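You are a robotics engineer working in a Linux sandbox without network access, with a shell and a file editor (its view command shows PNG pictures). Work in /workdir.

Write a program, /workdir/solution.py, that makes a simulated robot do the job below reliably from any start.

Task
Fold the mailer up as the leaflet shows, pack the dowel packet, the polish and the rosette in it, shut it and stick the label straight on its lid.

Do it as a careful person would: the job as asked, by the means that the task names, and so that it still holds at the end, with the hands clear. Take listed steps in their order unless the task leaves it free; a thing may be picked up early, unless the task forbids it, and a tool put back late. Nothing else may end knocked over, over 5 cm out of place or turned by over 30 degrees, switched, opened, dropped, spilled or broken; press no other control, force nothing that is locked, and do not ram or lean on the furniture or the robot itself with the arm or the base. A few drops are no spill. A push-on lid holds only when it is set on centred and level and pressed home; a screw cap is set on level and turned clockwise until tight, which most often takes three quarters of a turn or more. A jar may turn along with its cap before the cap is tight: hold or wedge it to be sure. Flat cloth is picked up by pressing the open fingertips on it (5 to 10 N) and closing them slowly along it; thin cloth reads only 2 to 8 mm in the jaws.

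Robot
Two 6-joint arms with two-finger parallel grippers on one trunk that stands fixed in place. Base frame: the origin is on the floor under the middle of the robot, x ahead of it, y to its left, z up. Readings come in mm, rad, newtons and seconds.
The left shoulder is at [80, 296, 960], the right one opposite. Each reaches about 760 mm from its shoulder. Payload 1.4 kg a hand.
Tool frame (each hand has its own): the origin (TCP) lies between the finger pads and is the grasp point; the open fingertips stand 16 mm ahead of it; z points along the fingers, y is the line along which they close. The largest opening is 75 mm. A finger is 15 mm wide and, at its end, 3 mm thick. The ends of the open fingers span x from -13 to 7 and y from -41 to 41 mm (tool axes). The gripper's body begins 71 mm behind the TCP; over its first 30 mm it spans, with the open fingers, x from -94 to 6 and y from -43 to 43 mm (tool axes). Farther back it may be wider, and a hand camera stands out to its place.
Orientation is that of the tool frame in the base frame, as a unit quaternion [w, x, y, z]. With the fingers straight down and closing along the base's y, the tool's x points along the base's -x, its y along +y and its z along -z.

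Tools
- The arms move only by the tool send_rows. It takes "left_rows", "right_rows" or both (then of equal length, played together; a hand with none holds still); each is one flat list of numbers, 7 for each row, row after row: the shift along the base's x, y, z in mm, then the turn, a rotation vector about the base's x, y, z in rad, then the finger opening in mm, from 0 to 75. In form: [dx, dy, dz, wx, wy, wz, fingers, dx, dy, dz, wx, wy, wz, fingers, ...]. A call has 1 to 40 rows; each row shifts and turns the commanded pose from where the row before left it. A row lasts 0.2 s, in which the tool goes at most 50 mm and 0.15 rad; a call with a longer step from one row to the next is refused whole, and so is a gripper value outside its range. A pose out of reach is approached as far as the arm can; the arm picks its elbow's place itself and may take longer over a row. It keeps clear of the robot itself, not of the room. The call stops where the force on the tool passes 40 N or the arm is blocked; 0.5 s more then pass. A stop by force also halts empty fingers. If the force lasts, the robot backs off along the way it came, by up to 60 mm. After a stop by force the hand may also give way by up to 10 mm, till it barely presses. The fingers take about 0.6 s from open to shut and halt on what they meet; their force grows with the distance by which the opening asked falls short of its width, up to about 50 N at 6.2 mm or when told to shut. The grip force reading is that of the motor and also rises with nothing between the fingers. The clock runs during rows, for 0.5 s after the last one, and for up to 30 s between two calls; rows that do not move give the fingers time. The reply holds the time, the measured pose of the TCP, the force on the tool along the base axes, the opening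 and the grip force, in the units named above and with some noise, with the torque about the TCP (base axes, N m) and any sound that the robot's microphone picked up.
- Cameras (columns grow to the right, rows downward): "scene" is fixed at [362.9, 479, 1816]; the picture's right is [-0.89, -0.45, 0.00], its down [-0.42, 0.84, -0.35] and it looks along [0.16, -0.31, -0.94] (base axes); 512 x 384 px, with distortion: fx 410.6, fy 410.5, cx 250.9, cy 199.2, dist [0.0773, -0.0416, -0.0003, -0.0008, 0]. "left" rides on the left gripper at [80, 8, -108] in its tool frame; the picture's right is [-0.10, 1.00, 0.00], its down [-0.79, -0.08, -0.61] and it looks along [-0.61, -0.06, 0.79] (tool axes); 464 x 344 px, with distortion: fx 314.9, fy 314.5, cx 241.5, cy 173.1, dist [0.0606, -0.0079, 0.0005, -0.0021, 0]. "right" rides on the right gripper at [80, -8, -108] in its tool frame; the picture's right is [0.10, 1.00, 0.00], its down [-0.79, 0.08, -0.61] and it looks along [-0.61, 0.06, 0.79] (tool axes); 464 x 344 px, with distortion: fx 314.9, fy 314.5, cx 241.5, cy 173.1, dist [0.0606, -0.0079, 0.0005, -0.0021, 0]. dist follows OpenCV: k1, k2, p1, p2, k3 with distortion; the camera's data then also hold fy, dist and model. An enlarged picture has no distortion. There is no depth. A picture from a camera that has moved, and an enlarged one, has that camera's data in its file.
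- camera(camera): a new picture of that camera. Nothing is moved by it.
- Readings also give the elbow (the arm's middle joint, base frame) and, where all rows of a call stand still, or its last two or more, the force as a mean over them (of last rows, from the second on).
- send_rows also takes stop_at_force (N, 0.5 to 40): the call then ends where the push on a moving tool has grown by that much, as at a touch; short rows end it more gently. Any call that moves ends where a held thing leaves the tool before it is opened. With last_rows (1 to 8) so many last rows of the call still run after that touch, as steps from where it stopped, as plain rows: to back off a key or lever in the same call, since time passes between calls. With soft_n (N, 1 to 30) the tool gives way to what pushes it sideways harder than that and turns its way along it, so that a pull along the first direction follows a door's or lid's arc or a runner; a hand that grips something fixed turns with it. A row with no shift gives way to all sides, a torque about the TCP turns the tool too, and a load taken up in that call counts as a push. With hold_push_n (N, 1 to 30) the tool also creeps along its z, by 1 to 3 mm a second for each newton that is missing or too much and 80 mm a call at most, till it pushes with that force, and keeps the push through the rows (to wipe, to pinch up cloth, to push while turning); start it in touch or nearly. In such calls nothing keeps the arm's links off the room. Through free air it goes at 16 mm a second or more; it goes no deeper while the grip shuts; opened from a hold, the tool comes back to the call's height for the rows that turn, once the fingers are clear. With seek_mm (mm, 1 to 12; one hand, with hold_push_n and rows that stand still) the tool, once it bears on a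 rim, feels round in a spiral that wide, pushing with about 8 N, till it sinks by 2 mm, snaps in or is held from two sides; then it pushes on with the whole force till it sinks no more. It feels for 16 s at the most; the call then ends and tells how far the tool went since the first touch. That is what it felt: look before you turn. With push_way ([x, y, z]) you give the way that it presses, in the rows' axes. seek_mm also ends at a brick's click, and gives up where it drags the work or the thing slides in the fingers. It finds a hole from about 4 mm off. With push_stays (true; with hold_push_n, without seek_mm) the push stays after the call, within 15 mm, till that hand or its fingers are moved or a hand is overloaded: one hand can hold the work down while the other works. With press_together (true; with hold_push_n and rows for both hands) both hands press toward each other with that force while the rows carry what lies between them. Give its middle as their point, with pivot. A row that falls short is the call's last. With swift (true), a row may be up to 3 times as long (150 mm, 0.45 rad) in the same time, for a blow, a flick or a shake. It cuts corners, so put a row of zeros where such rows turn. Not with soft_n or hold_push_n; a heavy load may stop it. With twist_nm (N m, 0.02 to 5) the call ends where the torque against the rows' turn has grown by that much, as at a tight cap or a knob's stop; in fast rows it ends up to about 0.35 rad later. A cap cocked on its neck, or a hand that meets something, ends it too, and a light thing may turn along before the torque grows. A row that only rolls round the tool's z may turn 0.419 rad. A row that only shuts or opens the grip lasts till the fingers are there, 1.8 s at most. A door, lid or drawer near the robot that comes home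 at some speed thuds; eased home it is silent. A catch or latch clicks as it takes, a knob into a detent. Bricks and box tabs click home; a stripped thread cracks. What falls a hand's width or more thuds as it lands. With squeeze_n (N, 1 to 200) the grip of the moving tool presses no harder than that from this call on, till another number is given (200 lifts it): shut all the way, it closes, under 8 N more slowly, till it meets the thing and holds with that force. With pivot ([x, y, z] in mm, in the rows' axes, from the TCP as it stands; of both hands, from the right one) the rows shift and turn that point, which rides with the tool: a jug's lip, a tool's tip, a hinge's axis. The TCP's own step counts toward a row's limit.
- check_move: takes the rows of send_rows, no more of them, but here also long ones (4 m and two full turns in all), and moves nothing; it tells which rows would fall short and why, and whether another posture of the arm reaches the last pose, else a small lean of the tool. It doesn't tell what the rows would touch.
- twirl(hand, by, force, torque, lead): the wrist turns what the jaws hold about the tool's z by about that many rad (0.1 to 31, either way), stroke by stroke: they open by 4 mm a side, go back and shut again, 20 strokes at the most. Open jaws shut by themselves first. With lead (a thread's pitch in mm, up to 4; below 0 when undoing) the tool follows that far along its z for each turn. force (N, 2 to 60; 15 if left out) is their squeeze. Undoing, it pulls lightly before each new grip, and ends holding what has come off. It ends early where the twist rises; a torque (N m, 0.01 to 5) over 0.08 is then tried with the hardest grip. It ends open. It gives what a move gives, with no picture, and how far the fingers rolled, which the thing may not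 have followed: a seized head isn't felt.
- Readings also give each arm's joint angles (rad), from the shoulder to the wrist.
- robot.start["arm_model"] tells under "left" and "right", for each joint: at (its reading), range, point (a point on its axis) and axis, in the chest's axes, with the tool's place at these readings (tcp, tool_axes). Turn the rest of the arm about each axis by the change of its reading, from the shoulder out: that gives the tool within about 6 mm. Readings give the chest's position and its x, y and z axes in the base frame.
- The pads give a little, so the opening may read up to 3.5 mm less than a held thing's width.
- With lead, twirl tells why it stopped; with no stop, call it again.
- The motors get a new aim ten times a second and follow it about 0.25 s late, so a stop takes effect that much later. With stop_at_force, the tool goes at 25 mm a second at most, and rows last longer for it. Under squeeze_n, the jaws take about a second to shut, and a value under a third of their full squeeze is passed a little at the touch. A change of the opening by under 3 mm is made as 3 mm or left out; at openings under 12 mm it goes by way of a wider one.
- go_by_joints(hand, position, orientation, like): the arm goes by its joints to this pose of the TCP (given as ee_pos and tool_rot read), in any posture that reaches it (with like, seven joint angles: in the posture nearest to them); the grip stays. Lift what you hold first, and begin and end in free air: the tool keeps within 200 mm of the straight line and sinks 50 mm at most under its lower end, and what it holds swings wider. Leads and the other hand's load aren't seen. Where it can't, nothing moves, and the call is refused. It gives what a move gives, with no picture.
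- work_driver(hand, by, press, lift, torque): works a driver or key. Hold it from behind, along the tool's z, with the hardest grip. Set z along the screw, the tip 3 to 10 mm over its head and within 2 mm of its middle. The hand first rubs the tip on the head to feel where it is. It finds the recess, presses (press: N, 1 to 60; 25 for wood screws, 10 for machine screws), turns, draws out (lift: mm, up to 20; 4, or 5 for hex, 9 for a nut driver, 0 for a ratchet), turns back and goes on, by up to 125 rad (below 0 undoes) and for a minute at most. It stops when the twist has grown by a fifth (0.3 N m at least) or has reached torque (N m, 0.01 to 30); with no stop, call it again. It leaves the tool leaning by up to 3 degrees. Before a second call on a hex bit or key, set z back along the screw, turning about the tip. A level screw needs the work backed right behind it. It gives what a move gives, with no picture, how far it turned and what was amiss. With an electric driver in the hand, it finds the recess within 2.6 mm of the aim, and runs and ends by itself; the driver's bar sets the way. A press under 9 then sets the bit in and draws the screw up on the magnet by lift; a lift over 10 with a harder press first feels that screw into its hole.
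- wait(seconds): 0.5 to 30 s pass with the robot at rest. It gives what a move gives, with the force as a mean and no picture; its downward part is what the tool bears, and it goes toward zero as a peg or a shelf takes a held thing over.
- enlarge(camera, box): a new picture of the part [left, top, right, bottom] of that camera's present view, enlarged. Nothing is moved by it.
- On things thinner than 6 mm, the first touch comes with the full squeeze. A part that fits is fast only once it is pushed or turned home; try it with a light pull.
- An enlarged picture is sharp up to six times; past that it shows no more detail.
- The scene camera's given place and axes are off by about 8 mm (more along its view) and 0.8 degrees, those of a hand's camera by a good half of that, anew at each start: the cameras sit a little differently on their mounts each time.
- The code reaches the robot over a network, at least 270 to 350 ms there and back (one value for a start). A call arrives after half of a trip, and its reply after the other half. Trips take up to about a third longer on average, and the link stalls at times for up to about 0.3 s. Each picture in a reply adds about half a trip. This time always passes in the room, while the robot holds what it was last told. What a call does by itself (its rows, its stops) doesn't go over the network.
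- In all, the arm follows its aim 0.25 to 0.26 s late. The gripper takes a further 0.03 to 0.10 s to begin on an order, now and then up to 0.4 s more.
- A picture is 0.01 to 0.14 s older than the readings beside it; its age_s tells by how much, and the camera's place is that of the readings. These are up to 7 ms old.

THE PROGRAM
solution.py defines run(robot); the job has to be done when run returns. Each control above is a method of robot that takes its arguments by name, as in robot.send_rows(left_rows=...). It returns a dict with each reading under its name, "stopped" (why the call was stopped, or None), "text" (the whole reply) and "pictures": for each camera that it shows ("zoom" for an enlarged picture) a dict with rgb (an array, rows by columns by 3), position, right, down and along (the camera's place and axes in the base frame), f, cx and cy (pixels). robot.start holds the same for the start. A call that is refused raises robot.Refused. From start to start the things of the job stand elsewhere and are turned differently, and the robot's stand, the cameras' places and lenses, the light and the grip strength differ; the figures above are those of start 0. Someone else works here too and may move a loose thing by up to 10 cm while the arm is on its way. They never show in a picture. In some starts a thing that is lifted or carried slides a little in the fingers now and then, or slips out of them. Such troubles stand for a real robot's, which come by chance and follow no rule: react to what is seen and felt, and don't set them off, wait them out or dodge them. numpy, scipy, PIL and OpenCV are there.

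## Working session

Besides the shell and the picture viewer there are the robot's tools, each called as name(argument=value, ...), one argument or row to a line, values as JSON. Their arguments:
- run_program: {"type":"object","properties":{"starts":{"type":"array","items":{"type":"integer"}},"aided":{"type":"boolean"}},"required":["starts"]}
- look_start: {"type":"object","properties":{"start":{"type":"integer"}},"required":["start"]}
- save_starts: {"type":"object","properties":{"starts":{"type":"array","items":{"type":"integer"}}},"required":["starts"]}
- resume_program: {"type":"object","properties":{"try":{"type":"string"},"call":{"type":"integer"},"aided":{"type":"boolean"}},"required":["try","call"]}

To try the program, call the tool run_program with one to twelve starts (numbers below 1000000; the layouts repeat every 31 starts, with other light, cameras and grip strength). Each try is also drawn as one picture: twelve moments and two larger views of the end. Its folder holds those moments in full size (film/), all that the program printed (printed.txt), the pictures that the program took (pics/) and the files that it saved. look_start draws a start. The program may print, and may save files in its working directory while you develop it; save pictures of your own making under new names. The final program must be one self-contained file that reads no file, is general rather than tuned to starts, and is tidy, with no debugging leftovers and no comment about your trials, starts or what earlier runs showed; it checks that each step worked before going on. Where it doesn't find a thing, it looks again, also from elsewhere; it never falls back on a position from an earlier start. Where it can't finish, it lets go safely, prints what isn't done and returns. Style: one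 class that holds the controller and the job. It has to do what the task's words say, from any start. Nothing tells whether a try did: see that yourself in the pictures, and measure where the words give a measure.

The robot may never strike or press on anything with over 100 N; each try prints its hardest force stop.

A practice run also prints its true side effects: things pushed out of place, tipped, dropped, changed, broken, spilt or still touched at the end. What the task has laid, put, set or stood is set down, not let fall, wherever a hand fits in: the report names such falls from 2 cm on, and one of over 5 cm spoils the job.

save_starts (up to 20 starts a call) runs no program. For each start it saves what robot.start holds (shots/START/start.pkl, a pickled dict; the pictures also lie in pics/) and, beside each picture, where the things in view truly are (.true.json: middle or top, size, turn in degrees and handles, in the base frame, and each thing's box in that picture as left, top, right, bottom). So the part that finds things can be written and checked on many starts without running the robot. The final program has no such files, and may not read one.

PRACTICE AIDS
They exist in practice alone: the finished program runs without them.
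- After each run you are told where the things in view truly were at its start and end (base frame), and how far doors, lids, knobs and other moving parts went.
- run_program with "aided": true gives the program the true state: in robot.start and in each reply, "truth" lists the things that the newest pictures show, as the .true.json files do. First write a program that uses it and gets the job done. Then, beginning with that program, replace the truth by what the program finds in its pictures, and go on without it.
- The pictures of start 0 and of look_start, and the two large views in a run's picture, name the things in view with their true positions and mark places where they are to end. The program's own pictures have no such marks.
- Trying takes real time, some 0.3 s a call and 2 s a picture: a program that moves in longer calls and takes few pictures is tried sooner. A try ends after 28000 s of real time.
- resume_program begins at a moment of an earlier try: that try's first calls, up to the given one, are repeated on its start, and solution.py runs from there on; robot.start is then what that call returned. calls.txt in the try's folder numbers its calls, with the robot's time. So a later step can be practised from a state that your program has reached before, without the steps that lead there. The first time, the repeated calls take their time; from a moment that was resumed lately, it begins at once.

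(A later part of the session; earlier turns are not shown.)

```bash
cd /workdir/dev; cat src/60_fold.py
```

```text
    # ---------------------------------------------------------------- the ways of the fingers

    @staticmethod
    def base_area(xs=(-70, 70), ys=(-36, 36)):
        return [(*xs, *ys, 0)]

    @staticmethod
    def side_areas(angles):
        """Where the side walls can be held down while they lie flat."""
        return [(s * inner, s * outer, -38, 38, drawback) for side, s in SIDES.items()
                for inner, outer, drawback in ((105, 136, 2), (162, 190, 3))
                if angles[f"{side} outer wall"] < 4 and bend_of(angles, side) < 8]

    @staticmethod
    def scoop_way(name, across, tilt, lean, flip):
        """The pad of an open finger catches the far edge of a row of flat panels and lifts them round a crease."""
        panel = PANELS[name]
        push, reach = -panel["out"], ROWS[name][1]
        R = pusher(push, tilt, lean, flip)
        hinge = (panel["hinge"] + across * panel["axis"] + flip * 35 * R[:, 1]) * [1, 1, 0] + sole(R, 70) * Z
        way = [stop(hinge - (reach + 5) * push + height * Z, R, 70) for height in (40, 0)]
        for angle in np.linspace(0, 42, 6):
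            tipped = turn(panel["axis"], angle)
            force = tipped @ (5 * push + (angle > 0) * panel["moment"] / reach * Z)
            way.append(stop(hinge - reach * tipped @ push, R, 70, {name: angle}, force))
        return way

    def lift_work(self, angles, name):
        choices = [(abs(lean) / 8 + (tilt - 5) / 6, across, tilt, lean, flip) for across, tilt, lean, flip in
                   product((-27, 27), (5, 14), (-24, -12, 0, 12, 24), (1, -1))]
        work = self.lay_out(angles, [name], partial(self.scoop_way, name), choices, self.presses(self.base_area()))
        lower = -np.sign(work["R"][:, 1, 2, 1:2]) * 35 * work["R"][:, 1, :, 1]
        return dict(work, foot=work["tip"][:, 1] + lower)

    def crease_work(self, angles, side):
        """The shut fingers raise a side wall, bend its upper part over the ears and press that down outside them."""
        s, names = SIDES[side], [f"{side} {part}" for part in ("outer wall", "wall top", "inner wall")]
        # The three creases' angles, the fingertips' distance from the last one, and their push.
        marks = [(92, 20, 6, 34, 1.5), (92, 38, 8, 36, 2), (92, 56, 10, 34, 2), (92, 72, 10, 28, 2), (90, 84, 10, 26, 2.5),
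                 (74, 72, 8, 23, 1.5), (60, 84, 10, 22, 2), (46, 98, 10, 22, 2.5), (32, 110, 10, 22, 2.5),
                 (17, 122, 10, 22, 3), (2, 138, 10, 22, 3)]

        def script(across, tilt, lean, flip):
            way = self.swing_way(angles, names[0], 88, -s * across, (tilt, -10), lean, flip)
            R = pusher(-s * X, 17, lean, flip)
            for *folds, reach, push in marks:
                folds = dict(zip(names, folds))
                tip, normal = touching({**angles, **folds}, names[2], vec(s * (153 + reach), across, 0), R, 0)
                way.append(stop(tip, R, 0, folds, push * normal))
            return way + [stop(tip - 25 * normal, R), stop(tip - 25 * normal + 25 * s * X + 20 * Z, R)]

        choices = [(lean / 10 + (45 - tilt) / 5 + abs(y) / 12, y, tilt, -s * lean, flip) for y, tilt, lean, flip in
                   product((-24, -12, 0), (45, 35), (5, 15, 25, 35, 45), (1, -1))]
        return self.lay_out(angles, row_and_ears(side), script, choices, self.presses(self.base_area((-10 * s, -70 * s))))

    @staticmethod
    def swing_marks(name, rest, top):
        """The angles to which a row of panels is pushed, how far out, and the angles at which its crease would rest.

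        A finger that slides inward under load folds the lid rather than the back wall, so it eases off while it does."""
        _, length, far, near = ROWS[name]
        end = max(92, rest + 25) if name == "back wall" else top
        angles = rest + (end - rest) * np.linspace(0, 1, int((end - rest) / 14) + 3) ** 1.2
        reaches = np.interp(angles - rest, (0, 24), (length - 13, far))
        if name != "back wall":
            return list(zip(angles, reaches + np.interp(angles, (75, 120), (0, near - far)), repeat(rest)))
        eased = max(sprung(end), rest)
        return [*zip(angles, reaches, repeat(rest)), (eased + 24, (far + near) / 2, eased),
                *zip(np.linspace(eased + 18, top, 7), repeat(near), repeat(eased))]

    def swing_way(self, angles, name, top, across, tilts, lean, flip):
        """The shut fingers go under the end of a raised row of panels and push it round its first crease."""
        panel, way, (last, length, *_) = PANELS[name], [], ROWS[name]
        for angle, reach, rest in self.swing_marks(name, angles.get(name, 0), top):
            point = (panel["hinge"] + across * panel["axis"] + reach * panel["out"]) * [1, 1, 0]
            chain = [n for n in PANELS[last]["chain"]
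                     if name in PANELS[n]["chain"] and (point - PANELS[n]["hinge"]) @ panel["out"] > 0]
            R = pusher(-panel["out"], np.interp(angle, (45, 130), tilts), lean, flip)
            push = spring(name, rest, angle) / (reach + 3)
            folds = {**bowed(angles, chain[:-1], point, push), name: angle, **({"front wall": angle} if name == "base" else {})}
            tip, normal = touching({**angles, **folds}, chain[0], point, R, 0)
            tip[2] = max(tip[2], 1.5 + sole(R))
            way.append(stop(tip, R, 0, folds, push * normal))
        first, rest = way[0], angles.get(name, 0)
        outside = first["tip"] + np.interp(rest, (15, 60), (max(26, length / 10), 14)) * panel["out"] + 14 * max(-cos(rest), 0) * Z
        outside[2] = max(outside[2] - 10 * (length > 150), 1.5 + sole(first["R"]))
        return [stop(outside + 45 * Z + 8 * panel["out"], first["R"]), stop(outside, first["R"])] + way

    def swing_work(self, angles, name, top, areas=None):
        areas = areas or self.side_areas(angles) + ([] if top > 130 else self.base_area())
        offsets = (-75, -30, 30, 75) if name == "front wall" else (-64, -30, 30, 64)
        choices = [(abs(lean) / 10 + abs(tilts[0] - 45) / 5, across, tilts, lean, flip) for across, tilts, lean, flip in
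                   product(offsets, ((45, 45), (45, 20), (35, 0)), (-35, -15, 0, 15, 35), (1, -1))]
        return self.lay_out(angles, [name], partial(self.swing_way, angles, name, top), choices, self.presses(areas))

    def tip_work(self, angles):
        """No finger gets under the short front wall, so that is held down while all the rest is tipped up by its far end."""
        work = self.swing_work({**angles, "front wall": 0}, "base", 64, [(s * 16, s * 82, -92, -66, 0) for s in (1, -1)] + [(-70, 70, -82, -66, 0)])
        return dict(work, force=0 * work["force"])

    @staticmethod
    def upright(angles):
        """How far the back wall may rise without bringing the wings into the way of a side wall that is still straight."""
        straight = any(bend_of(angles, side) < 55 for side in SIDES)
        return max(89 - 0.53 * angles["lid"], 80) if straight else 90

    def lean_work(self, angles):
        """A back wall that has risen too far is pushed back by way of its lid."""
        def script(across, tilt, lean, flip):
            R, way = pusher(Y, tilt, lean, flip), []
            for share in np.linspace(-0.1, 1, 6):
                folds = {"back wall": angles["back wall"] + share * (self.upright(angles) - 5 - angles["back wall"]),
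                         "lid": angles["lid"] - (2 + 4 * self.tries["lean the lid back"]) * share}
                tip, normal = touching({**angles, **folds}, "lid", vec(across, 185, CARD), R, 0)
                way.append(stop(tip, R, 0, folds, abs(share) * normal))
            return [stop(way[0]["tip"] - 12 * Y - back * R[:, 2], R) for back in (45, 0)] + way

        choices = [(abs(lean) / 10 + abs(across) / 40, across, tilt, lean, flip)
                   for across, tilt, lean, flip in product((-45, 0, 45), (35, 45, 55), (-30, -15, 0, 15, 30), (1, -1))]
        return self.lay_out(angles, ["lid"], script, choices, self.presses(self.base_area() + self.side_areas(angles)))

    def upright_work(self, angles, name):
        """A creased wall that has been pushed back is pushed upright: the back wall by way of a wing of its lid."""
        if name == "front wall":
            return self.swing_work(angles, name, 93)

        def script(side, tilt, lean, flip):
            R, way = pusher(-Y, tilt, -SIDES[side] * lean, flip), []
            for angle in np.linspace(angles[name] - 3, self.upright(angles) - 0.5, 6):
                tip, normal = touching({**angles, name: angle}, f"{side} wing", vec(SIDES[side] * 106, 165, 0), R, 0)
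                way.append(stop(tip, R, 0, {name: angle}, 0.4 * normal))
            return [stop(way[0]["tip"] + 10 * Y - back * R[:, 2], R) for back in (45, 0)] + way

        choices = [(abs(lean - 50) / 10, side, tilt, lean, flip)
                   for side, tilt, lean, flip in product(SIDES, (-10, 5, 20, 35), (20, 35, 50, 65), (1, -1))]
        return self.lay_out(angles, [name], script, choices, self.presses(self.base_area() + self.side_areas(angles)))

    @staticmethod
    def flap_way(angles, name, top, along, reach, lever, gives, slope, veer, roll):
        """The shut fingers sweep an ear or a wing round toward the panel that bears it, which gives way a little."""
        panel, rest, wall = PANELS[name], angles[name], PANELS[name]["parent"]
        point, inward = vec(panel["hinge"][0], along, 0) + reach * panel["out"], -PANELS[wall]["out"]
        way = []
        for angle in np.linspace(rest, top, 10):
            give = np.interp(angle - rest, (0, 15), (0, 1)) * np.interp(angle, (20, 90, 150), gives)
            folds = {name: angle, wall: angles[wall] + give}
            R = tool_axes(-panel["out"] * cos(slope) - Z * sin(slope), inward) @ turn(Z, roll)
            R = turn(cross(panel["out"], inward), np.interp(angle, (30, 130), veer)) @ R
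            tip, normal = touching({**angles, **folds}, name, point, R, 0)
            way.append(stop(tip, R, 0, folds, normal * spring(name, rest, angle) / lever))
        first = way[0]
        outside = first["tip"] + 10 * (panel["out"] * sin(rest) - inward * cos(rest))
        return [stop(outside - back * first["R"][:, 2], first["R"]) for back in (55, 0)] + way

    @staticmethod
    def flap_choices(slopes, veers):
        return [(abs(slope - slopes[2]) / 15 + abs(veer[0] - veers[0][0]) / 10 + (roll % 180 > 0), slope, veer, roll)
                for slope, veer, roll in product(slopes, veers, range(0, 360, 45))]

    def ear_work(self, angles, name):
        script = partial(self.flap_way, angles, name, 158, 1.05 * PANELS[name]["hinge"][1], 31, 31, (6, 0, -10))
        choices = self.flap_choices((30, 42, 55, 70), ((0, 0), (0, 30), (-20, -20), (-20, 10), (15, 35)))
        return self.lay_out(angles, [name], script, choices, self.presses(self.base_area() + self.side_areas(angles)))

    def wing_work(self, angles, name):
        """The fingers come from the front and begin on the wing's edge, for the lid yields first to a push nearer in."""
        script = partial(self.flap_way, angles, name, 163, 149, 31, 26, (10, 0, -17))
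        choices = self.flap_choices((15, 23, 31, 42), ((42, 42), (42, 25), (52, 52), (35, 55), (32, 32)))
        cards = [card_points({**pushed_back(angles), name: angle}) for angle in np.linspace(angles[name], 163, 10)]
        return dict(self.lay_out(angles, [name], script, choices), holds=self.clear_of([self.clamps(SIDES, True)], cards))

    def roll_work(self, angles, side):
        """One finger raises a creased side wall and backs it, while the other pushes its inner part over and down."""
        s, names = SIDES[side], [f"{side} {part}" for part in ("outer wall", "wall top", "inner wall")]
        outer, top, inner = (angles[name] for name in names)
        # The two upper creases' angles, the pad's distance from the last one, the hand's least tilt, the push.
        steps = [*np.linspace((top, inner, 36, 10, 0), (80, 70, 41, 10, 2.3), 6),
                 (76, 86, 38, 5, 2.4), (68, 104, 32, 0, 2.4), (64, 116, 27, 0, 2.4)]

        def script(across, flatter, lean, flip):
            way, steep = [], np.interp(top + inner, (55, 80), (60, 50)) - flatter
            for angle in np.linspace(outer - 3, 89, 5):
                R = pusher(-s * X, np.interp(angle, (40, 80), (45, steep)), lean, flip)
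                pad, normal = touching({**angles, names[0]: angle}, names[0], vec(s * 133, across, 0), R, -flip)
                way.append(stop(pad + flip * 37 * R[:, 1], R, 74, {names[0]: angle}, normal * (angle - outer) / 35))
            for *folds, reach, least, push in steps:
                folds, point = dict(zip(names, (89, *folds))), vec(s * (153 + reach), across, 0)
                x, _, z = placed({**angles, **folds}, names[2], point)
                slant = max(least, heading((96 - s * x, z - 41)))
                R = pusher(-s * X, slant, lean, flip)
                pad, normal = touching({**angles, **folds}, names[2], point, R, flip)
                opening = (max(95 - s * pad[0], 0) + 1) / cos(slant)
                way.append(stop(pad - flip * opening / 2 * R[:, 1], R, opening, folds, normal * push - 2 * s * X))
            first = way[0]
            start = [stop(first["tip"] + 8 * s * X - back * first["R"][:, 2], first["R"], 74) for back in (50, 0)]
            return start + way + [stop(way[-1]["tip"] - 55 * R[:, 2], R, 24, folds)]

        choices = [(lean / 14 + abs(y) / 12 + flatter / 2, y, flatter, -s * lean, flip) for y, flatter, lean, flip in
                   product((-24, -12, -4, 4, 12, 20), (0, 5), (5, 15, 25, 35, 43, 51), (1, -1))]
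        return self.lay_out(angles, row_and_ears(side), script, choices, self.presses(self.base_area((-10 * s, -70 * s))),
                            *[self.clamps([OTHER[side]])] * int(locked(angles, OTHER[side])))

    def tuck_work(self, angles, top):
        """While the other hand holds the lid, the shut fingers push the tuck round, at first by its edge."""
        rest = angles["tuck"]

        def script(across, tilt, lean, flip):
            R, way = pusher(Y, tilt, lean, flip), []
            for angle in np.linspace(rest, top, 9):
                tip, normal = touching({**angles, "tuck": angle}, "tuck", vec(across, 237, 0), R, 0)
                way.append(stop(tip, R, 0, {"tuck": angle}, normal * spring("tuck", rest, angle) / 23))
            outside = way[0]["tip"] - 10 * unit(way[0]["force"])
            return [stop(outside + back * (Z - 0.4 * R[:, 2]), R) for back in (35, 0)] + way

        choices = [(abs(lean) / 10 + abs(across) / 20 + abs(tilt - 35) / 4, across, tilt, lean, flip) for across, tilt, lean, flip in
                   product((-30, 0, 30), (20, 28, 35, 45), (-30, -15, 0, 15, 30), (1, -1))]
        return self.lay_out(angles, ["tuck"], script, choices, self.clamps(lid=panel_frames(angles)["lid"]))

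    def enter_work(self, angles):
        """With the mailer propped, the fingers straddle the tuck's crease, squeeze it past the front wall and press the lid home."""
        lid, tuck = angles["lid"], angles["tuck"]
        seat = np.clip(lid + 12, 40, 50)
        # The lid's and the tuck's angles, the front pad's distance from their crease, the tilt, the jaws' slack, the push.
        marks = [(lid, tuck, 29.5, 0, 2, 0, 0), ((lid + seat) / 2, tuck + 31, 33, 0, 5.3, 1.1, -2.1),
                 (seat + 4, 65, 38.5, 2, 0.4, -0.6, -1.2), (seat + 5.5, 108, 33.5, seat - 2, 3.8, 1.8, -1.2),
                 *((angle, 108, 33.5, angle - 1.5, 3.8, 1.9, -1.4) for angle in (seat / 2 + 32, 60, 71))]

        def script(across, least, most, lean, flip):
            way, corner = [], -7 * abs(sin(lean))
            for *folds, reach, tilt, slack, ahead, up in marks:
                folds, R = dict(zip(("lid", "tuck"), folds)), pusher(Y, np.clip(tilt, least, most), lean, flip)
                frames, closing = panel_frames({**angles, **folds}), flip * R[:, 1]
                (top, on_top), (front, on_front) = frames["lid"], frames["tuck"]
                pad = front @ vec(across, 204 + reach, 0) + on_front
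                opening = min((on_top - pad) @ top[:, 2] / (closing @ top[:, 2]) + slack, 73)
                way.append(stop(pad + opening / 2 * closing + corner * R[:, 2], R, opening, folds, vec(0, ahead, up)))
            back = (pad + opening * closing - on_top) @ top
            for *folds, tilt, opening, share in [(74, 102, 50, 38, 0.5), (77, 100, 38, 44, 1), (84, 95, 28, 52, 1),
                                                 (91, 90, 25, 52, 1)]:
                folds, R = dict(zip(("lid", "tuck"), folds)), pusher(Y, tilt, lean, flip)
                tip = placed({**angles, **folds}, "lid", back + share * (vec(across, 184, 0) - back))
                way.append(stop(tip + R @ vec(0, -flip * opening / 2, corner), R, opening, folds, vec(0, -0.6, -3)))
            return [stop(way[0]["tip"] + height * Z, pusher(Y, max(tilt, least), lean, flip), way[0]["opening"])
                    for height, tilt in ((45, 12), (18, 0))] + way

        choices = [(lean ** 2 / 40 + least / 2 + (70 - most) / 2, 0, least, most, lean, flip)
                   for least, most, lean, flip in product((0, 10), (70, 62, 55), (-20, -10, 0, 10, 20), (1, -1))]
        return self.lay_out(angles, ["lid", "front wall"], script, choices, self.props())

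    def home_work(self, angles):
        """Both fingertips press the lid home near its front edge."""
        def script(across, tilt, flip):
            R, way = pusher(X, 0, tilt, flip), []
            for angle, push in zip(np.linspace(angles["lid"] - 2, 91, 5), (0, 3, 4, 4, 6)):
                tip = placed({**angles, "lid": angle}, "lid", vec(across, 184, 0)) + sole(R) * Z
                way.append(stop(tip, R, 28, {"lid": angle}, -push * Z))
            return [stop(way[0]["tip"] + height * Z, R, 28) for height in (45, 10)] + way

        choices = [(abs(tilt) / 10 + abs(across) / 10, across, tilt, flip)
                   for across, tilt, flip in product((-25, 0, 25), range(-45, 46, 15), (1, -1))]
        return self.lay_out(angles, ["lid"], script, choices)

    def grips(self, name):
        """Headings and leans in which the right hand can take a thing off the table, with their room to spare."""
        thing, (length, width, _) = self.things[name], THINGS[name]
        found = np.array(list(product(thing["yaw"] + np.arange(0, 360, 90 if width else 15), range(10, 61, 5))))
        tips, Rs = (np.array(part) for part in zip(*(grip_pose(thing["middle"] * [1, 1, 0] + TABLE * Z, *grip) for grip in found)))
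        q, slack = self.solve("right", np.stack([tips, tips + 70 * Z], 1), Rs[:, None])
        self.map_room(without=name)
        gaps = self.gaps(self.balls("right", q, 72.0), *self.surroundings("right")[:2]) + 9 * (np.arange(len(RADII)) < 6)
        self.map_room()
        spare = np.minimum(gaps.min((1, 2)), 60 * slack.min(1) - 3)
        return found[spare > 2], np.minimum(spare[spare > 2], 10)

    def pack_work(self, angles, name):
        """The right hand, leaning away from the lid, sets a thing down in the tray, clear of what is packed."""
        (length, width, height), (grips, spare), rng = THINGS[name], self.grips(name), np.random.default_rng(2)
        if not len(grips):
            raise Failure(f"the {name} is out of reach")
        card, packed = cKDTree(card_points(angles)), cKDTree(np.concatenate([[1e3 * Z], *self.packed.values()]))

        def script(x, y, heading, lean, grip, yaw):
            tip, R = grip_pose(vec(x, y, CARD + 1 + length / 2 * abs(sin(lean - grip[1]))), heading, lean)
            opening = (length if abs(cos(yaw - heading)) > 0.5 or not width else width) + 9
            return [stop(tip + share * (Z - lean / 90 * Y), R, opening) for share in (95, 65, 40, 20, 0)]

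        choices = []
        for n in rng.integers(len(grips), size=1500):
            x, y, heading, lean = rng.normal((*SPOTS[name], 0, grips[n, 1]), (6, 5, 12 if width else 20, 8))
            settings = x, y, heading, lean, grips[n], heading + self.things[name]["yaw"] - grips[n, 0]
            way, body = script(*settings), block((x, y), THINGS[name], settings[-1]) + (CARD - TABLE) * Z
            balls = np.array([s["tip"] + (HAND[:, :3] + np.outer(HAND[:, 3], Y) * s["opening"] / 2) @ s["R"].T for s in way])
            over_floor = balls[..., 2] > 15
            gap = min((card.query(balls)[0] - HAND[:, 4])[over_floor].min(), (packed.query(balls)[0] - HAND[:, 4]).min() + 3,
                      packed.query(body)[0].min(), *(np.r_[70, 49] - body[:, :2].max(0)), *(body[:, :2].min(0) + [70, 46]))
            if gap > 0 and abs(lean - grips[n, 1]) < 16:
                choices.append((20 - 2 * min(gap, 6) - spare[n] / 2 + abs(lean - grips[n, 1]) / 5
                                + np.hypot(*(vec(x, y) - SPOTS[name])) / 4 - 5, *settings))
        if not choices:
            raise Failure(f"there is no room for the {name}")
        return dict(self.lay_out(angles, ["base"], script, sorted(choices, key=lambda choice: choice[0])[:120]), hands={"right": True})

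    def peel_way(self, tilt, lean, flip):
        """The fingertips' places on their way round the label's free end and up off the feeder, and the hand's axes."""
        middle, yaw = self.label
        inward = -turn(Z, yaw) @ X
        marks = np.array([(-45, 45), (-30, 0), (0, 0), (3, 9), (9, 24), (15, 38), (21, 52), (21, 85)])
        return middle + (LABEL[1] / 2 - OVERHANG) * inward + marks @ [inward, Z], pusher(inward, tilt, lean, flip)

    @staticmethod
    def lay_way(side, grip, reach=OVERHANG, aside=0.0, skew=0.0):
        """The label's far edge goes onto the lid, the rest is lowered round that edge, and the open jaws draw back."""
        ahead, R = side * Y, pusher(side * Y, 52, grip[1] + skew, grip[2])
        far = LABEL_SPOT + LABEL[1] / 2 * ahead - aside * cross(Z, ahead)
        tips = [far + reach * (Z * sin(slope) - ahead * cos(slope)) + height * Z
                for slope, height in ((38, 60), (38, 22), (38, 0), (23, 0), (11, 0), (3, 0))]
        opened = tips[-1] + 8 * grip[2] * R[:, 1]
        return [stop(tip, R) for tip in tips] + [stop(opened - back * ahead + up * Z, R, 16)
                                                 for back, up in ((0, 0), (45, 4), (65, 45))]

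    def label_grips(self):
        """The grips in which a hand can take the label off its feeder: their drawbacks, their hands and their settings."""
        found = []
        for hand in SIDES:
            around = self.surroundings(hand)[:2]
            for grip in product((44, 52, 60, 68, 76), (-32, -20, -10, 0, 10, 20, 32), (1, -1)):
                q, slack = self.solve(hand, *self.peel_way(*grip))
                spare = min(self.gaps(self.balls(hand, q, 34.0), *around)[:, 22:].min(), 80 * slack.min() - 4, 10)
                if spare > 0:
                    found.append((10 - spare + abs(grip[0] - 52) / 4 + grip[1] ** 2 / 100, hand, grip))
        return found

    def label_work(self, angles, grips):
        """A hand lays the label on the lid, from the front or from behind, and the other presses on it."""
        if not grips:
            raise Failure("the label is out of reach")
        x, y, z = LABEL_SPOT
        choices = [(drawback, side, grip) for drawback, _, grip in grips for side in (1, -1)]
        hands = {hand: np.repeat([grip[1] == hand for grip in grips], 2) for _, hand, _ in grips}
        holds = self.presses([(x - 22, x + 22, y - 28, y + 28, 0)], z)
        return dict(self.lay_out(angles, ["base"], self.lay_way, choices, holds), hands=hands, unheld=5)

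    def dab_work(self, angles, middle):
        """Both fingertips press the label down, from one end to the other."""
        def script(side, lean, flip):
            R = pusher(X, 0, lean, flip)
            tips = [middle + side * y * Y + sole(R) * Z for y in (30, 10, -10, -30)]
            return [stop(tip, R, 28) for tip in (tips[0] + 45 * Z, *tips, tips[-1] + 45 * Z)]

        choices = [(abs(lean) / 10 + (side < 0), side, lean, flip)
                   for side, lean, flip in product((1, -1), range(-45, 46, 15), (1, -1))]
        return self.lay_out(angles, ["base"], script, choices)
```

```bash
cd /workdir/dev; cat src/70_do.py
```

```text
    # ---------------------------------------------------------------- working on the card

    def at(self, tip, R=None, opening=None, force=None, **_):
        """A stop for a move, from its values in the box's frame."""
        M, origin = box_frame(self.place)
        pushes = force is not None and force.any()
        return origin + M @ tip, None if R is None else M @ R, opening, M @ force if pushes else None

    def tip(self, hand):
        M, origin = box_frame(self.place)
        return (self.pose(hand)[0] - origin) @ M

    def touch_down(self, hand, tip, force=5.0):
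        """Lower the fingers till they bear on what lies at about this place; tells how much higher they are."""
        self.move(hand, self.at(tip + 8 * Z), step=12, exact=3)
        self.move(hand, self.at(tip + 3 * Z), exact=1.2)
        self.move(hand, self.at(tip, force=-0.6 * force * Z), self.at(tip, force=-force * Z))
        self.st(hand, "touch")
        return (self.tip(hand)[2] - tip[2]) * Z

    def take_hold(self, hand, hold, force):
        """Press the mailer down with a force or, with none, clamp it or prop it."""
        tip = hold["tip"]
        if force:
            for most in (force, 0.75 * force, 0.6 * force):
                self.move(hand, self.at(tip + 5 * Z), step=12, exact=2.5)
                if self.move(hand, *(self.at(tip, force=-share * most * Z) for share in (0, 0.3, 0.6, 1)), step=6):
                    return
            raise Failure(f"the {hand} hand cannot hold the mailer down")
        if hold["opening"] == CLAMP:
            if self.move(hand, self.at(tip), step=12, exact=1.5):
                self.move(hand, (None, None, 0), rest=2)
            if not 0.8 < self.width(hand) < 15:
                raise Failure(f"the {hand} hand missed its hold")
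            self.clamped = hand, self.pose(hand), self.place
        else:
            self.move(hand, self.at(tip + 10 * Y), step=12, exact=1.5)
            self.move(hand, self.at(tip), step=3, rest=2)

    def keep_up(self):
        """A hand that clamps the mailer gives way to a push on it, and the mailer with it."""
        if self.clamped:
            hand, (rest, rest_axes), place = self.clamped
            held, axes = self.pose(hand)
            spin = np.degrees(log(axes @ rest_axes.T)[2])
            self.place = (held + turn(Z, spin) @ (place - rest)) * [1, 1, 0] + (place[2] + spin) * Z

    def let_go(self, hand, hold):
        self.keep_up()
        self.clamped = None
        if hold[0]["opening"] == CLAMP:
            self.move(hand, (None, None, CLAMP), rest=1)
        self.move(hand, self.at(hold[0]["tip"] + 4 * Z), self.at(**hold[1]), step=12)

    def follow(self, hand, way, extra=None):
        """Go along a way stop by stop, adding to an extra push where the fingers lag; tells how many stops were reached."""
        extra = 0 * Z if extra is None else extra
        for i, s in enumerate(way):
            for again in (True, False):
                free = self.move(hand, self.at(**{**s, "force": s["force"] + extra}), step=12)
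                self.keep_up()
                self.st(hand, f"{[round(a) for a in s['folds'].values()]} plan {s['force'].round(1)} extra {extra.round(1)}" + (f" held {(self.place - self.clamped[2]).round()}" if self.clamped else ""))
                self.watch()
                lag = s["tip"] - self.tip(hand)
                if np.linalg.norm(lag) > (26 if free and again else 17 if free or again else 7):
                    return i
                J = box_frame(self.place)[0].T @ self.true_pose(hand, self.aim[hand])[2][:3]
                extra[:] = limited(extra + 0.7 * np.linalg.solve(J / STIFFNESS @ J.T + 0.3 * np.eye(3), lag), 3)
                if np.linalg.norm(lag) < (3 if s is way[-1] or not free else 12):
                    break
        return len(way)

    def swing(self, hand, way):
        self.move(hand, self.at(**way[1]), step=12, exact=1.5)
        reached = self.follow(hand, way[2:])
        self.peek()
        self.retrace(hand, way[:reached + 3])

    def sweep(self, hand, way):
        """Push a stiff flap round, the harder the less it yields."""
        place, extra = self.place, 0 * Z
        self.move(hand, self.at(**way[1]), step=12, exact=1.5)
        self.move(hand, self.at(way[2]["tip"]))
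        for i, s in enumerate(way[3:], 3):
            push = unit(s["force"])
            spin = cross(unit(way[i - 1]["force"]), push)
            extra, outward = exp(spin) @ extra, unit(cross(push, spin))
            for _ in range(4):
                self.move(hand, self.at(**{**s, "force": s["force"] + extra}), step=12)
                self.keep_up()
                lag = cross(unit(spin), cross(s["tip"] - self.tip(hand), unit(spin)))
                self.st(hand, f"{[round(a) for a in s['folds'].values()]} plan {s['force'].round(1)} extra {extra.round(1)} lag {lag @ push:.1f}/{np.linalg.norm(lag):.1f} held {(self.place - place).round()}")
                self.watch()
                extra = limited(extra + 0.12 * lag - outward * max((extra + 0.12 * lag) @ outward - 0.8, 0), 4)
                if lag @ push < 3:
                    break
            if lag @ push < -13:
                return self.move(hand, self.at(self.tip(hand) - 60 * s["R"][:, 2]), step=10)
            if lag @ push > 10:
                break
        self.peek()
        self.place = place
        self.retrace(hand, way[:i + 1])

    def retrace(self, hand, way):
        """Go back along a way, so that the card springs back gently."""
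        self.move(hand, *(self.at(**{**s, "force": None}) for s in way[-2::-1]), step=25)

    def crease(self, hand, way):
        self.move(hand, self.at(**way[1]), step=12, exact=1.5)
        reached = self.follow(hand, way[2:-2])
        if reached < len(way) - 7:
            return self.retrace(hand, way[:reached + 3])
        self.move(hand, *(self.at(**s) for s in way[-2:]), step=10)
        self.peek()

    def roll(self, hand, way):
        """The jaws rise as they close on the double wall, so that its tab clears the base."""
        self.move(hand, self.at(**way[1]), step=12, exact=1.5)
        inward, clicks = np.sign(way[6]["force"]) * X, self.clicks
        reached = self.follow(hand, way[2:6] + shifted(way[6:7], 6 * inward))
        way = shifted(way, np.clip((self.tip(hand) - way[6]["tip"]) @ inward - 1, -2, 5) * inward)
        reached += self.follow(hand, way[7:-4]) if reached == 5 else 0
        if reached >= len(way) - 7:
            self.move(hand, *(self.at(**s) for s in way[-4:-1]), step=2.5, rest=1, squeeze_n=25)
            if self.latch(hand, way[-2]["tip"] - 5 * Z, clicks):
                self.latched.add("left" if inward[0] > 0 else "right")
        tip, R = self.pose(hand)
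        self.move(hand, (tip, None, min(self.width(hand) * 1.6, 74)), (tip - 58 * R[:, 2],), step=8)

    def latch(self, hand, spot, clicks):
        """Pinch a double wall, rub it down with a light grip and ease off, till its tab clicks; tells whether it has."""
        for squeeze in (30, 40, 200, 200, 200):
            self.move(hand, (None, None, 0), rest=4, squeeze_n=squeeze)
            self.keep_up()
            self.st(hand, "pinched")
            self.peek()
            tip, width = self.tip(hand), self.width(hand)
            if width > 27:
                break
            for press in (4, 8, 12) if width < 13 else ():
                self.move(hand, self.at(tip, force=-press * Z), rest=2, step=3, squeeze_n=8)
                self.st(hand, "rubbed down")
                if self.tip(hand)[2] < tip[2] - 5:
                    break
            self.move(hand, self.at(self.tip(hand)), (None, None, width + 6), step=1.5, rest=2)
            self.st(hand, "eased")
            if self.clicks > clicks:
                return width < 20
            self.move(hand, self.at(spot, None, width + 9), step=3)
        return False

    def scoop(self, hand, way):
        """If the pad slips off the edge, it ends too far in, and it tries again."""
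        inward = unit(way[2]["force"])
        for _ in range(3):
            level = self.touch_down(hand, way[1]["tip"])
            self.move(hand, self.at(way[2]["tip"] + level, force=1.3 * way[2]["force"] - 3 * Z), step=3, rest=2)
            self.st(hand, "loaded")
            self.move(hand, *(self.at(**s) for s in shifted(way[2:], level)), step=5, rest=2)
            self.st(hand, "up")
            self.peek()
            slipped = (self.tip(hand) - way[-1]["tip"]) @ inward > 13
            self.move(hand, self.at(way[-1]["tip"]), self.at(way[-1]["tip"] - 25 * inward), step=8)
            if not slipped:
                return
            self.move(hand, self.at(way[0]["tip"] - 15 * inward))

    def squeeze_in(self, hand, way):
        """Take the tuck past the front wall, keeping up with the mailer as it yields; tells how far it has, or None."""
        extra, shift, i = 0 * Z, 0 * Z, 3
        for look in range(10 * (self.follow(hand, way[:4], extra) == 4)):
            shift, tuck = self.wedged(hand, shift, way[i]["folds"])
            lag = way[i]["tip"] + shift - self.tip(hand)
            shift, i = shift - lag * X, i + (np.linalg.norm(lag[1:]) < 4 + look / 3)
            if tuck > 75 and i == len(way):
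                return shift
            if tuck <= 75 or not self.follow(hand, shifted([way[i]], shift), extra):
                break
        return None

    def enter(self, hand, way):
        """One finger keeps the lid down while the other lets go of the tuck; if that stays inside, the lid is pressed home."""
        self.move(hand, self.at(**way[1]), step=12, exact=1.5)
        shift = self.squeeze_in(hand, way[2:9])
        if shift is not None and self.follow(hand, shifted(way[9:11], shift)) and self.wedged(hand, shift, way[10]["folds"])[1] > 86:
            self.follow(hand, shifted(way[11:], shift))
            self.move(hand, self.at(way[-1]["tip"] + shift, force=-6 * Z), rest=3)
            self.peek()
        self.move(hand, self.at(self.tip(hand), None, 70), self.at(self.tip(hand) + vec(0, -8, 25)), step=6)
        self.move(hand, self.at(**{**way[0], "opening": 70}))

    def fetch(self, name, grip):
        """Take a thing off the table with the right hand, unless it has been moved; tells whether it is held."""
        middle = self.things[name]["middle"]
        tip, R = grip_pose(middle * [1, 1, 0] + TABLE * Z, *grip)
        self.go("right", tip + 70 * Z, R, 75)
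        self.move("right", (tip + 38 * Z,), exact=2)
        pic = self.look("right")
        seen = self.find_things(pic).get(name)
        aside = np.linalg.norm(cross(unit(seen["middle"] - pic["at"]), middle - pic["at"])) if seen else np.inf
        self.note("before", name, aside, seen and ((seen["middle"] - middle).round(1), seen["match"]))
        if aside < 10 or self.tries[f"pack the {name}"] % 3 == 2 and not 16 < aside < np.inf:
            self.move("right", (tip + 20 * Z,), (tip,), step=8, exact=2)
            self.st("right", "round it")
            if self.pose("right")[0][2] - tip[2] < 6:
                self.move("right", (None, None, 0), rest=3, squeeze_n=11)
                self.st("right", "gripped")
            if not self.holding(name):
                self.move("right", (None, None, 75), rest=1)
        self.move("right", (tip + 70 * Z,), step=10)
        return self.holding(name)

    def put_back(self, thing, grip):
        tip, R = grip_pose(thing["middle"] * [1, 1, 0] + TABLE * Z, *grip)
        self.go("right", tip + 70 * Z, R, load=28)
        self.move("right", (tip,), step=8, exact=2)
        self.move("right", (None, None, 75), rest=2)
        self.move("right", (tip + 70 * Z,))

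    def holding(self, name):
        return any(size and -6 < self.width("right") - size < 5 for size in THINGS[name][:2])

    def set_down(self, name, plan):
        """Carry a thing into the tray and let go of it, unless it has slipped from the fingers."""
        way, (x, y, *_, yaw) = plan["way"], plan["settings"][1:]
        self.go("right", *self.at(**way[0])[:2], load=28)
        self.refine("right")
        self.move("right", self.at(way[1]["tip"]), exact=1.5)
        if not self.holding(name):
            return
        self.move("right", *(self.at(s["tip"]) for s in way[2:]), step=8, exact=2)
        self.st("right", "down")
        self.peek()
        self.packed[name] = block((x, y), THINGS[name], yaw) + (CARD - TABLE) * Z
        self.move("right", (None, None, self.width("right") + 9), rest=3)
        self.move("right", *(self.at(s["tip"]) for s in way[-2::-1]), step=8)

    def peel(self, hand, grip):
        """Take the label by its free end and peel it off the feeder; tells whether it is off."""
        tips, R = self.peel_way(*grip)
        self.go(hand, tips[0], R, 34)
        self.move(hand, (tips[1],), exact=2)
        self.move(hand, (tips[2],), step=8, exact=1.5)
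        self.move(hand, (tips[3], None, 0), step=2.2, rest=3)
        self.st(hand, "pinched")
        self.move(hand, *((tip,) for tip in tips[4:]), step=5)
        self.st(hand, "peeled")
        left = self.find_label(self.zoom(self.label[0], 330))
        return self.width(hand) > 0.15 or left is None or np.linalg.norm(left[0] - self.label[0]) > 10

    def lay(self, plan):
        """See how the label sits in the fingers and lay it on; the other hand keeps it down while the sticky finger leaves it."""
        hand, hold, (_, side, grip) = plan["hand"], plan["hold"], plan["settings"]
        self.note("plan", hand, plan["settings"], plan["score"], hold[0]["tip"], hold[0]["R"][:, 2], hold[0]["R"][:, 1], hold[0]["opening"], plan["press"])
        self.go(hand, *self.at(**plan["way"][0])[:2], load=70)
        self.refine(hand)
        self.move(hand, self.at(**plan["way"][1]), exact=1.5)
        way = self.lay_way(side, grip, *self.held_label(hand, side))
        for s in way[1:6]:
            self.move(hand, self.at(**s), step=5, exact=None if s is way[5] else 1.5)
        self.carried = {}
        self.peek()
        try:
            self.go(OTHER[hand], *self.at(**hold[1])[:3])
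            self.take_hold(OTHER[hand], hold[0], plan["press"])
            self.st(OTHER[hand], "hold")
            self.peek()
        finally:
            self.move(hand, self.at(**way[6]), step=3, rest=2)
            self.st(hand, "opened")
            self.move(hand, self.at(**way[7]), step=4)
            self.st(hand, "back")
            self.peek()
            self.move(hand, self.at(**way[8]))
        self.let_go(OTHER[hand], hold)

    def dab(self, hand, way):
        for s in way[1:-1]:
            self.move(hand, self.at(s["tip"] + 8 * Z), exact=3)
            self.move(hand, *(self.at(s["tip"], force=-force * Z) for force in (0, 3, 5)), step=4, rest=3)
            self.st(hand, "dab")
            self.move(hand, self.at(s["tip"] + 12 * Z), step=6)
        self.move(hand, self.at(**way[-1]))

    def carry_out(self, plan, action):
        """One hand holds the card, if need be, while the other works."""
        hand, hold = plan["hand"], plan.get("hold")
        self.note("plan", hand, plan["settings"], plan["score"], *((hold[0]["tip"], hold[0]["R"][:, 2], hold[0]["R"][:, 1], hold[0]["opening"], plan["press"]) if hold else ()))
        self.park(*SIDES)
        if hold:
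            self.go(OTHER[hand], *self.at(**hold[1])[:3])
            self.refine(OTHER[hand])
        try:
            if hold:
                self.take_hold(OTHER[hand], hold[0], plan["press"])
                self.st(OTHER[hand], "hold")
            self.go(hand, *self.at(**plan["way"][0])[:3])
            self.refine(hand)
            action(hand, plan["way"])
            self.park(hand)
        finally:
            if hold:
                self.let_go(OTHER[hand], hold)

    def find_slot(self, hand, tip):
        """Draw a finger over the base till it drops into a slot; the blank half follows it. Tells whether it has dropped."""
        out = np.sign(tip[0]) * X
        start = tip - 9 * out + (0, 2, -2, 4, -4)[self.tries["slot"] % 5] * Y + CARD * Z
        start += self.touch_down(hand, start, 3)
        hop = (4.5 - 1.5 * (self.tries["slot"] % 3)) * out - 0.7 * limited(self.tip(hand) - start, 4)
        self.tries["slot"] += 1
        self.move(hand, self.at(start + 4 * Z), self.at(start + hop + 3 * Z), step=4, exact=1.2)
        for ahead in (0, 7, 14, 22, 31, 40):
            there = start + hop + ahead * out
            self.move(hand, self.at(there, force=(ahead > 0) * 0.5 * out - 1.8 * Z), self.at(there, force=-3 * Z), step=2, rest=1)
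            self.st(hand, "rubbed")
            self.spy(hand)
            if start[2] - self.tip(hand)[2] > 1.7:
                self.tries["slot"] = 0
                return True
        return False

    def slide(self, hand, grip, path):
        """Take the mailer by a handle and slide it through a row of places."""
        tip, R, push = grip["tip"], grip["R"], grip["force"]
        clamped, behind = not push.any(), -14 * push * [1, 1, 0]
        self.park(OTHER[hand])
        self.go(hand, *self.at(tip + behind - 45 * R[:, 2], R, grip["opening"])[:3])
        self.refine(hand)
        if push[2]:
            held, found = self.find_slot(hand, tip), self.tip(hand)
            self.place = self.place + (self.at(found)[0] - self.at(tip)[0]) * [1, 1, 0] * (1 if held else 0.5)
            tip = vec(*tip[:2], found[2])
        else:
            held = self.move(hand, self.at(tip + behind), step=12, exact=1.2)
        if held and clamped:
            self.move(hand, (None, None, 0), rest=2)
        path = uniform_filter1d(np.r_[[self.place], path[1:], path[-1:]], 3, axis=0, mode="nearest")
        for first in range(1, len(path), 4):
            if not held or self.width(hand) < 0.8 or push[2] and self.tip(hand)[2] > tip[2] + 2.2:
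                break
            stops = []
            for place in path[first:first + 4]:
                before, middle, spin = self.at(tip)[0], self.at(BALANCE)[0], wrap(place[2] - self.place[2])
                self.place = place
                there, axes = self.at(tip, R)[:2]
                # A finger has play in a slot, so it turns ahead of the blank.
                ahead = turn(Z, 5 * np.tanh((cross(middle - there, self.at(BALANCE)[0] - middle)[2] + 270 * spin) / 500))
                stops.append((there, ahead @ axes, None, limited(there - before, 0.7) - 1.8 * Z) if push[2] else (there, axes))
            self.move(hand, *stops, step=10)
            self.st(hand, "slid")
        if held:
            self.place = self.place + (self.pose(hand)[0] - self.at(tip)[0]) * [1, 1, 0]
        tip = self.tip(hand)
        self.move(hand, self.at(tip + behind, None, grip["opening"]), rest=1)
        self.move(hand, self.at(tip + behind - 35 * R[:, 2]))
```

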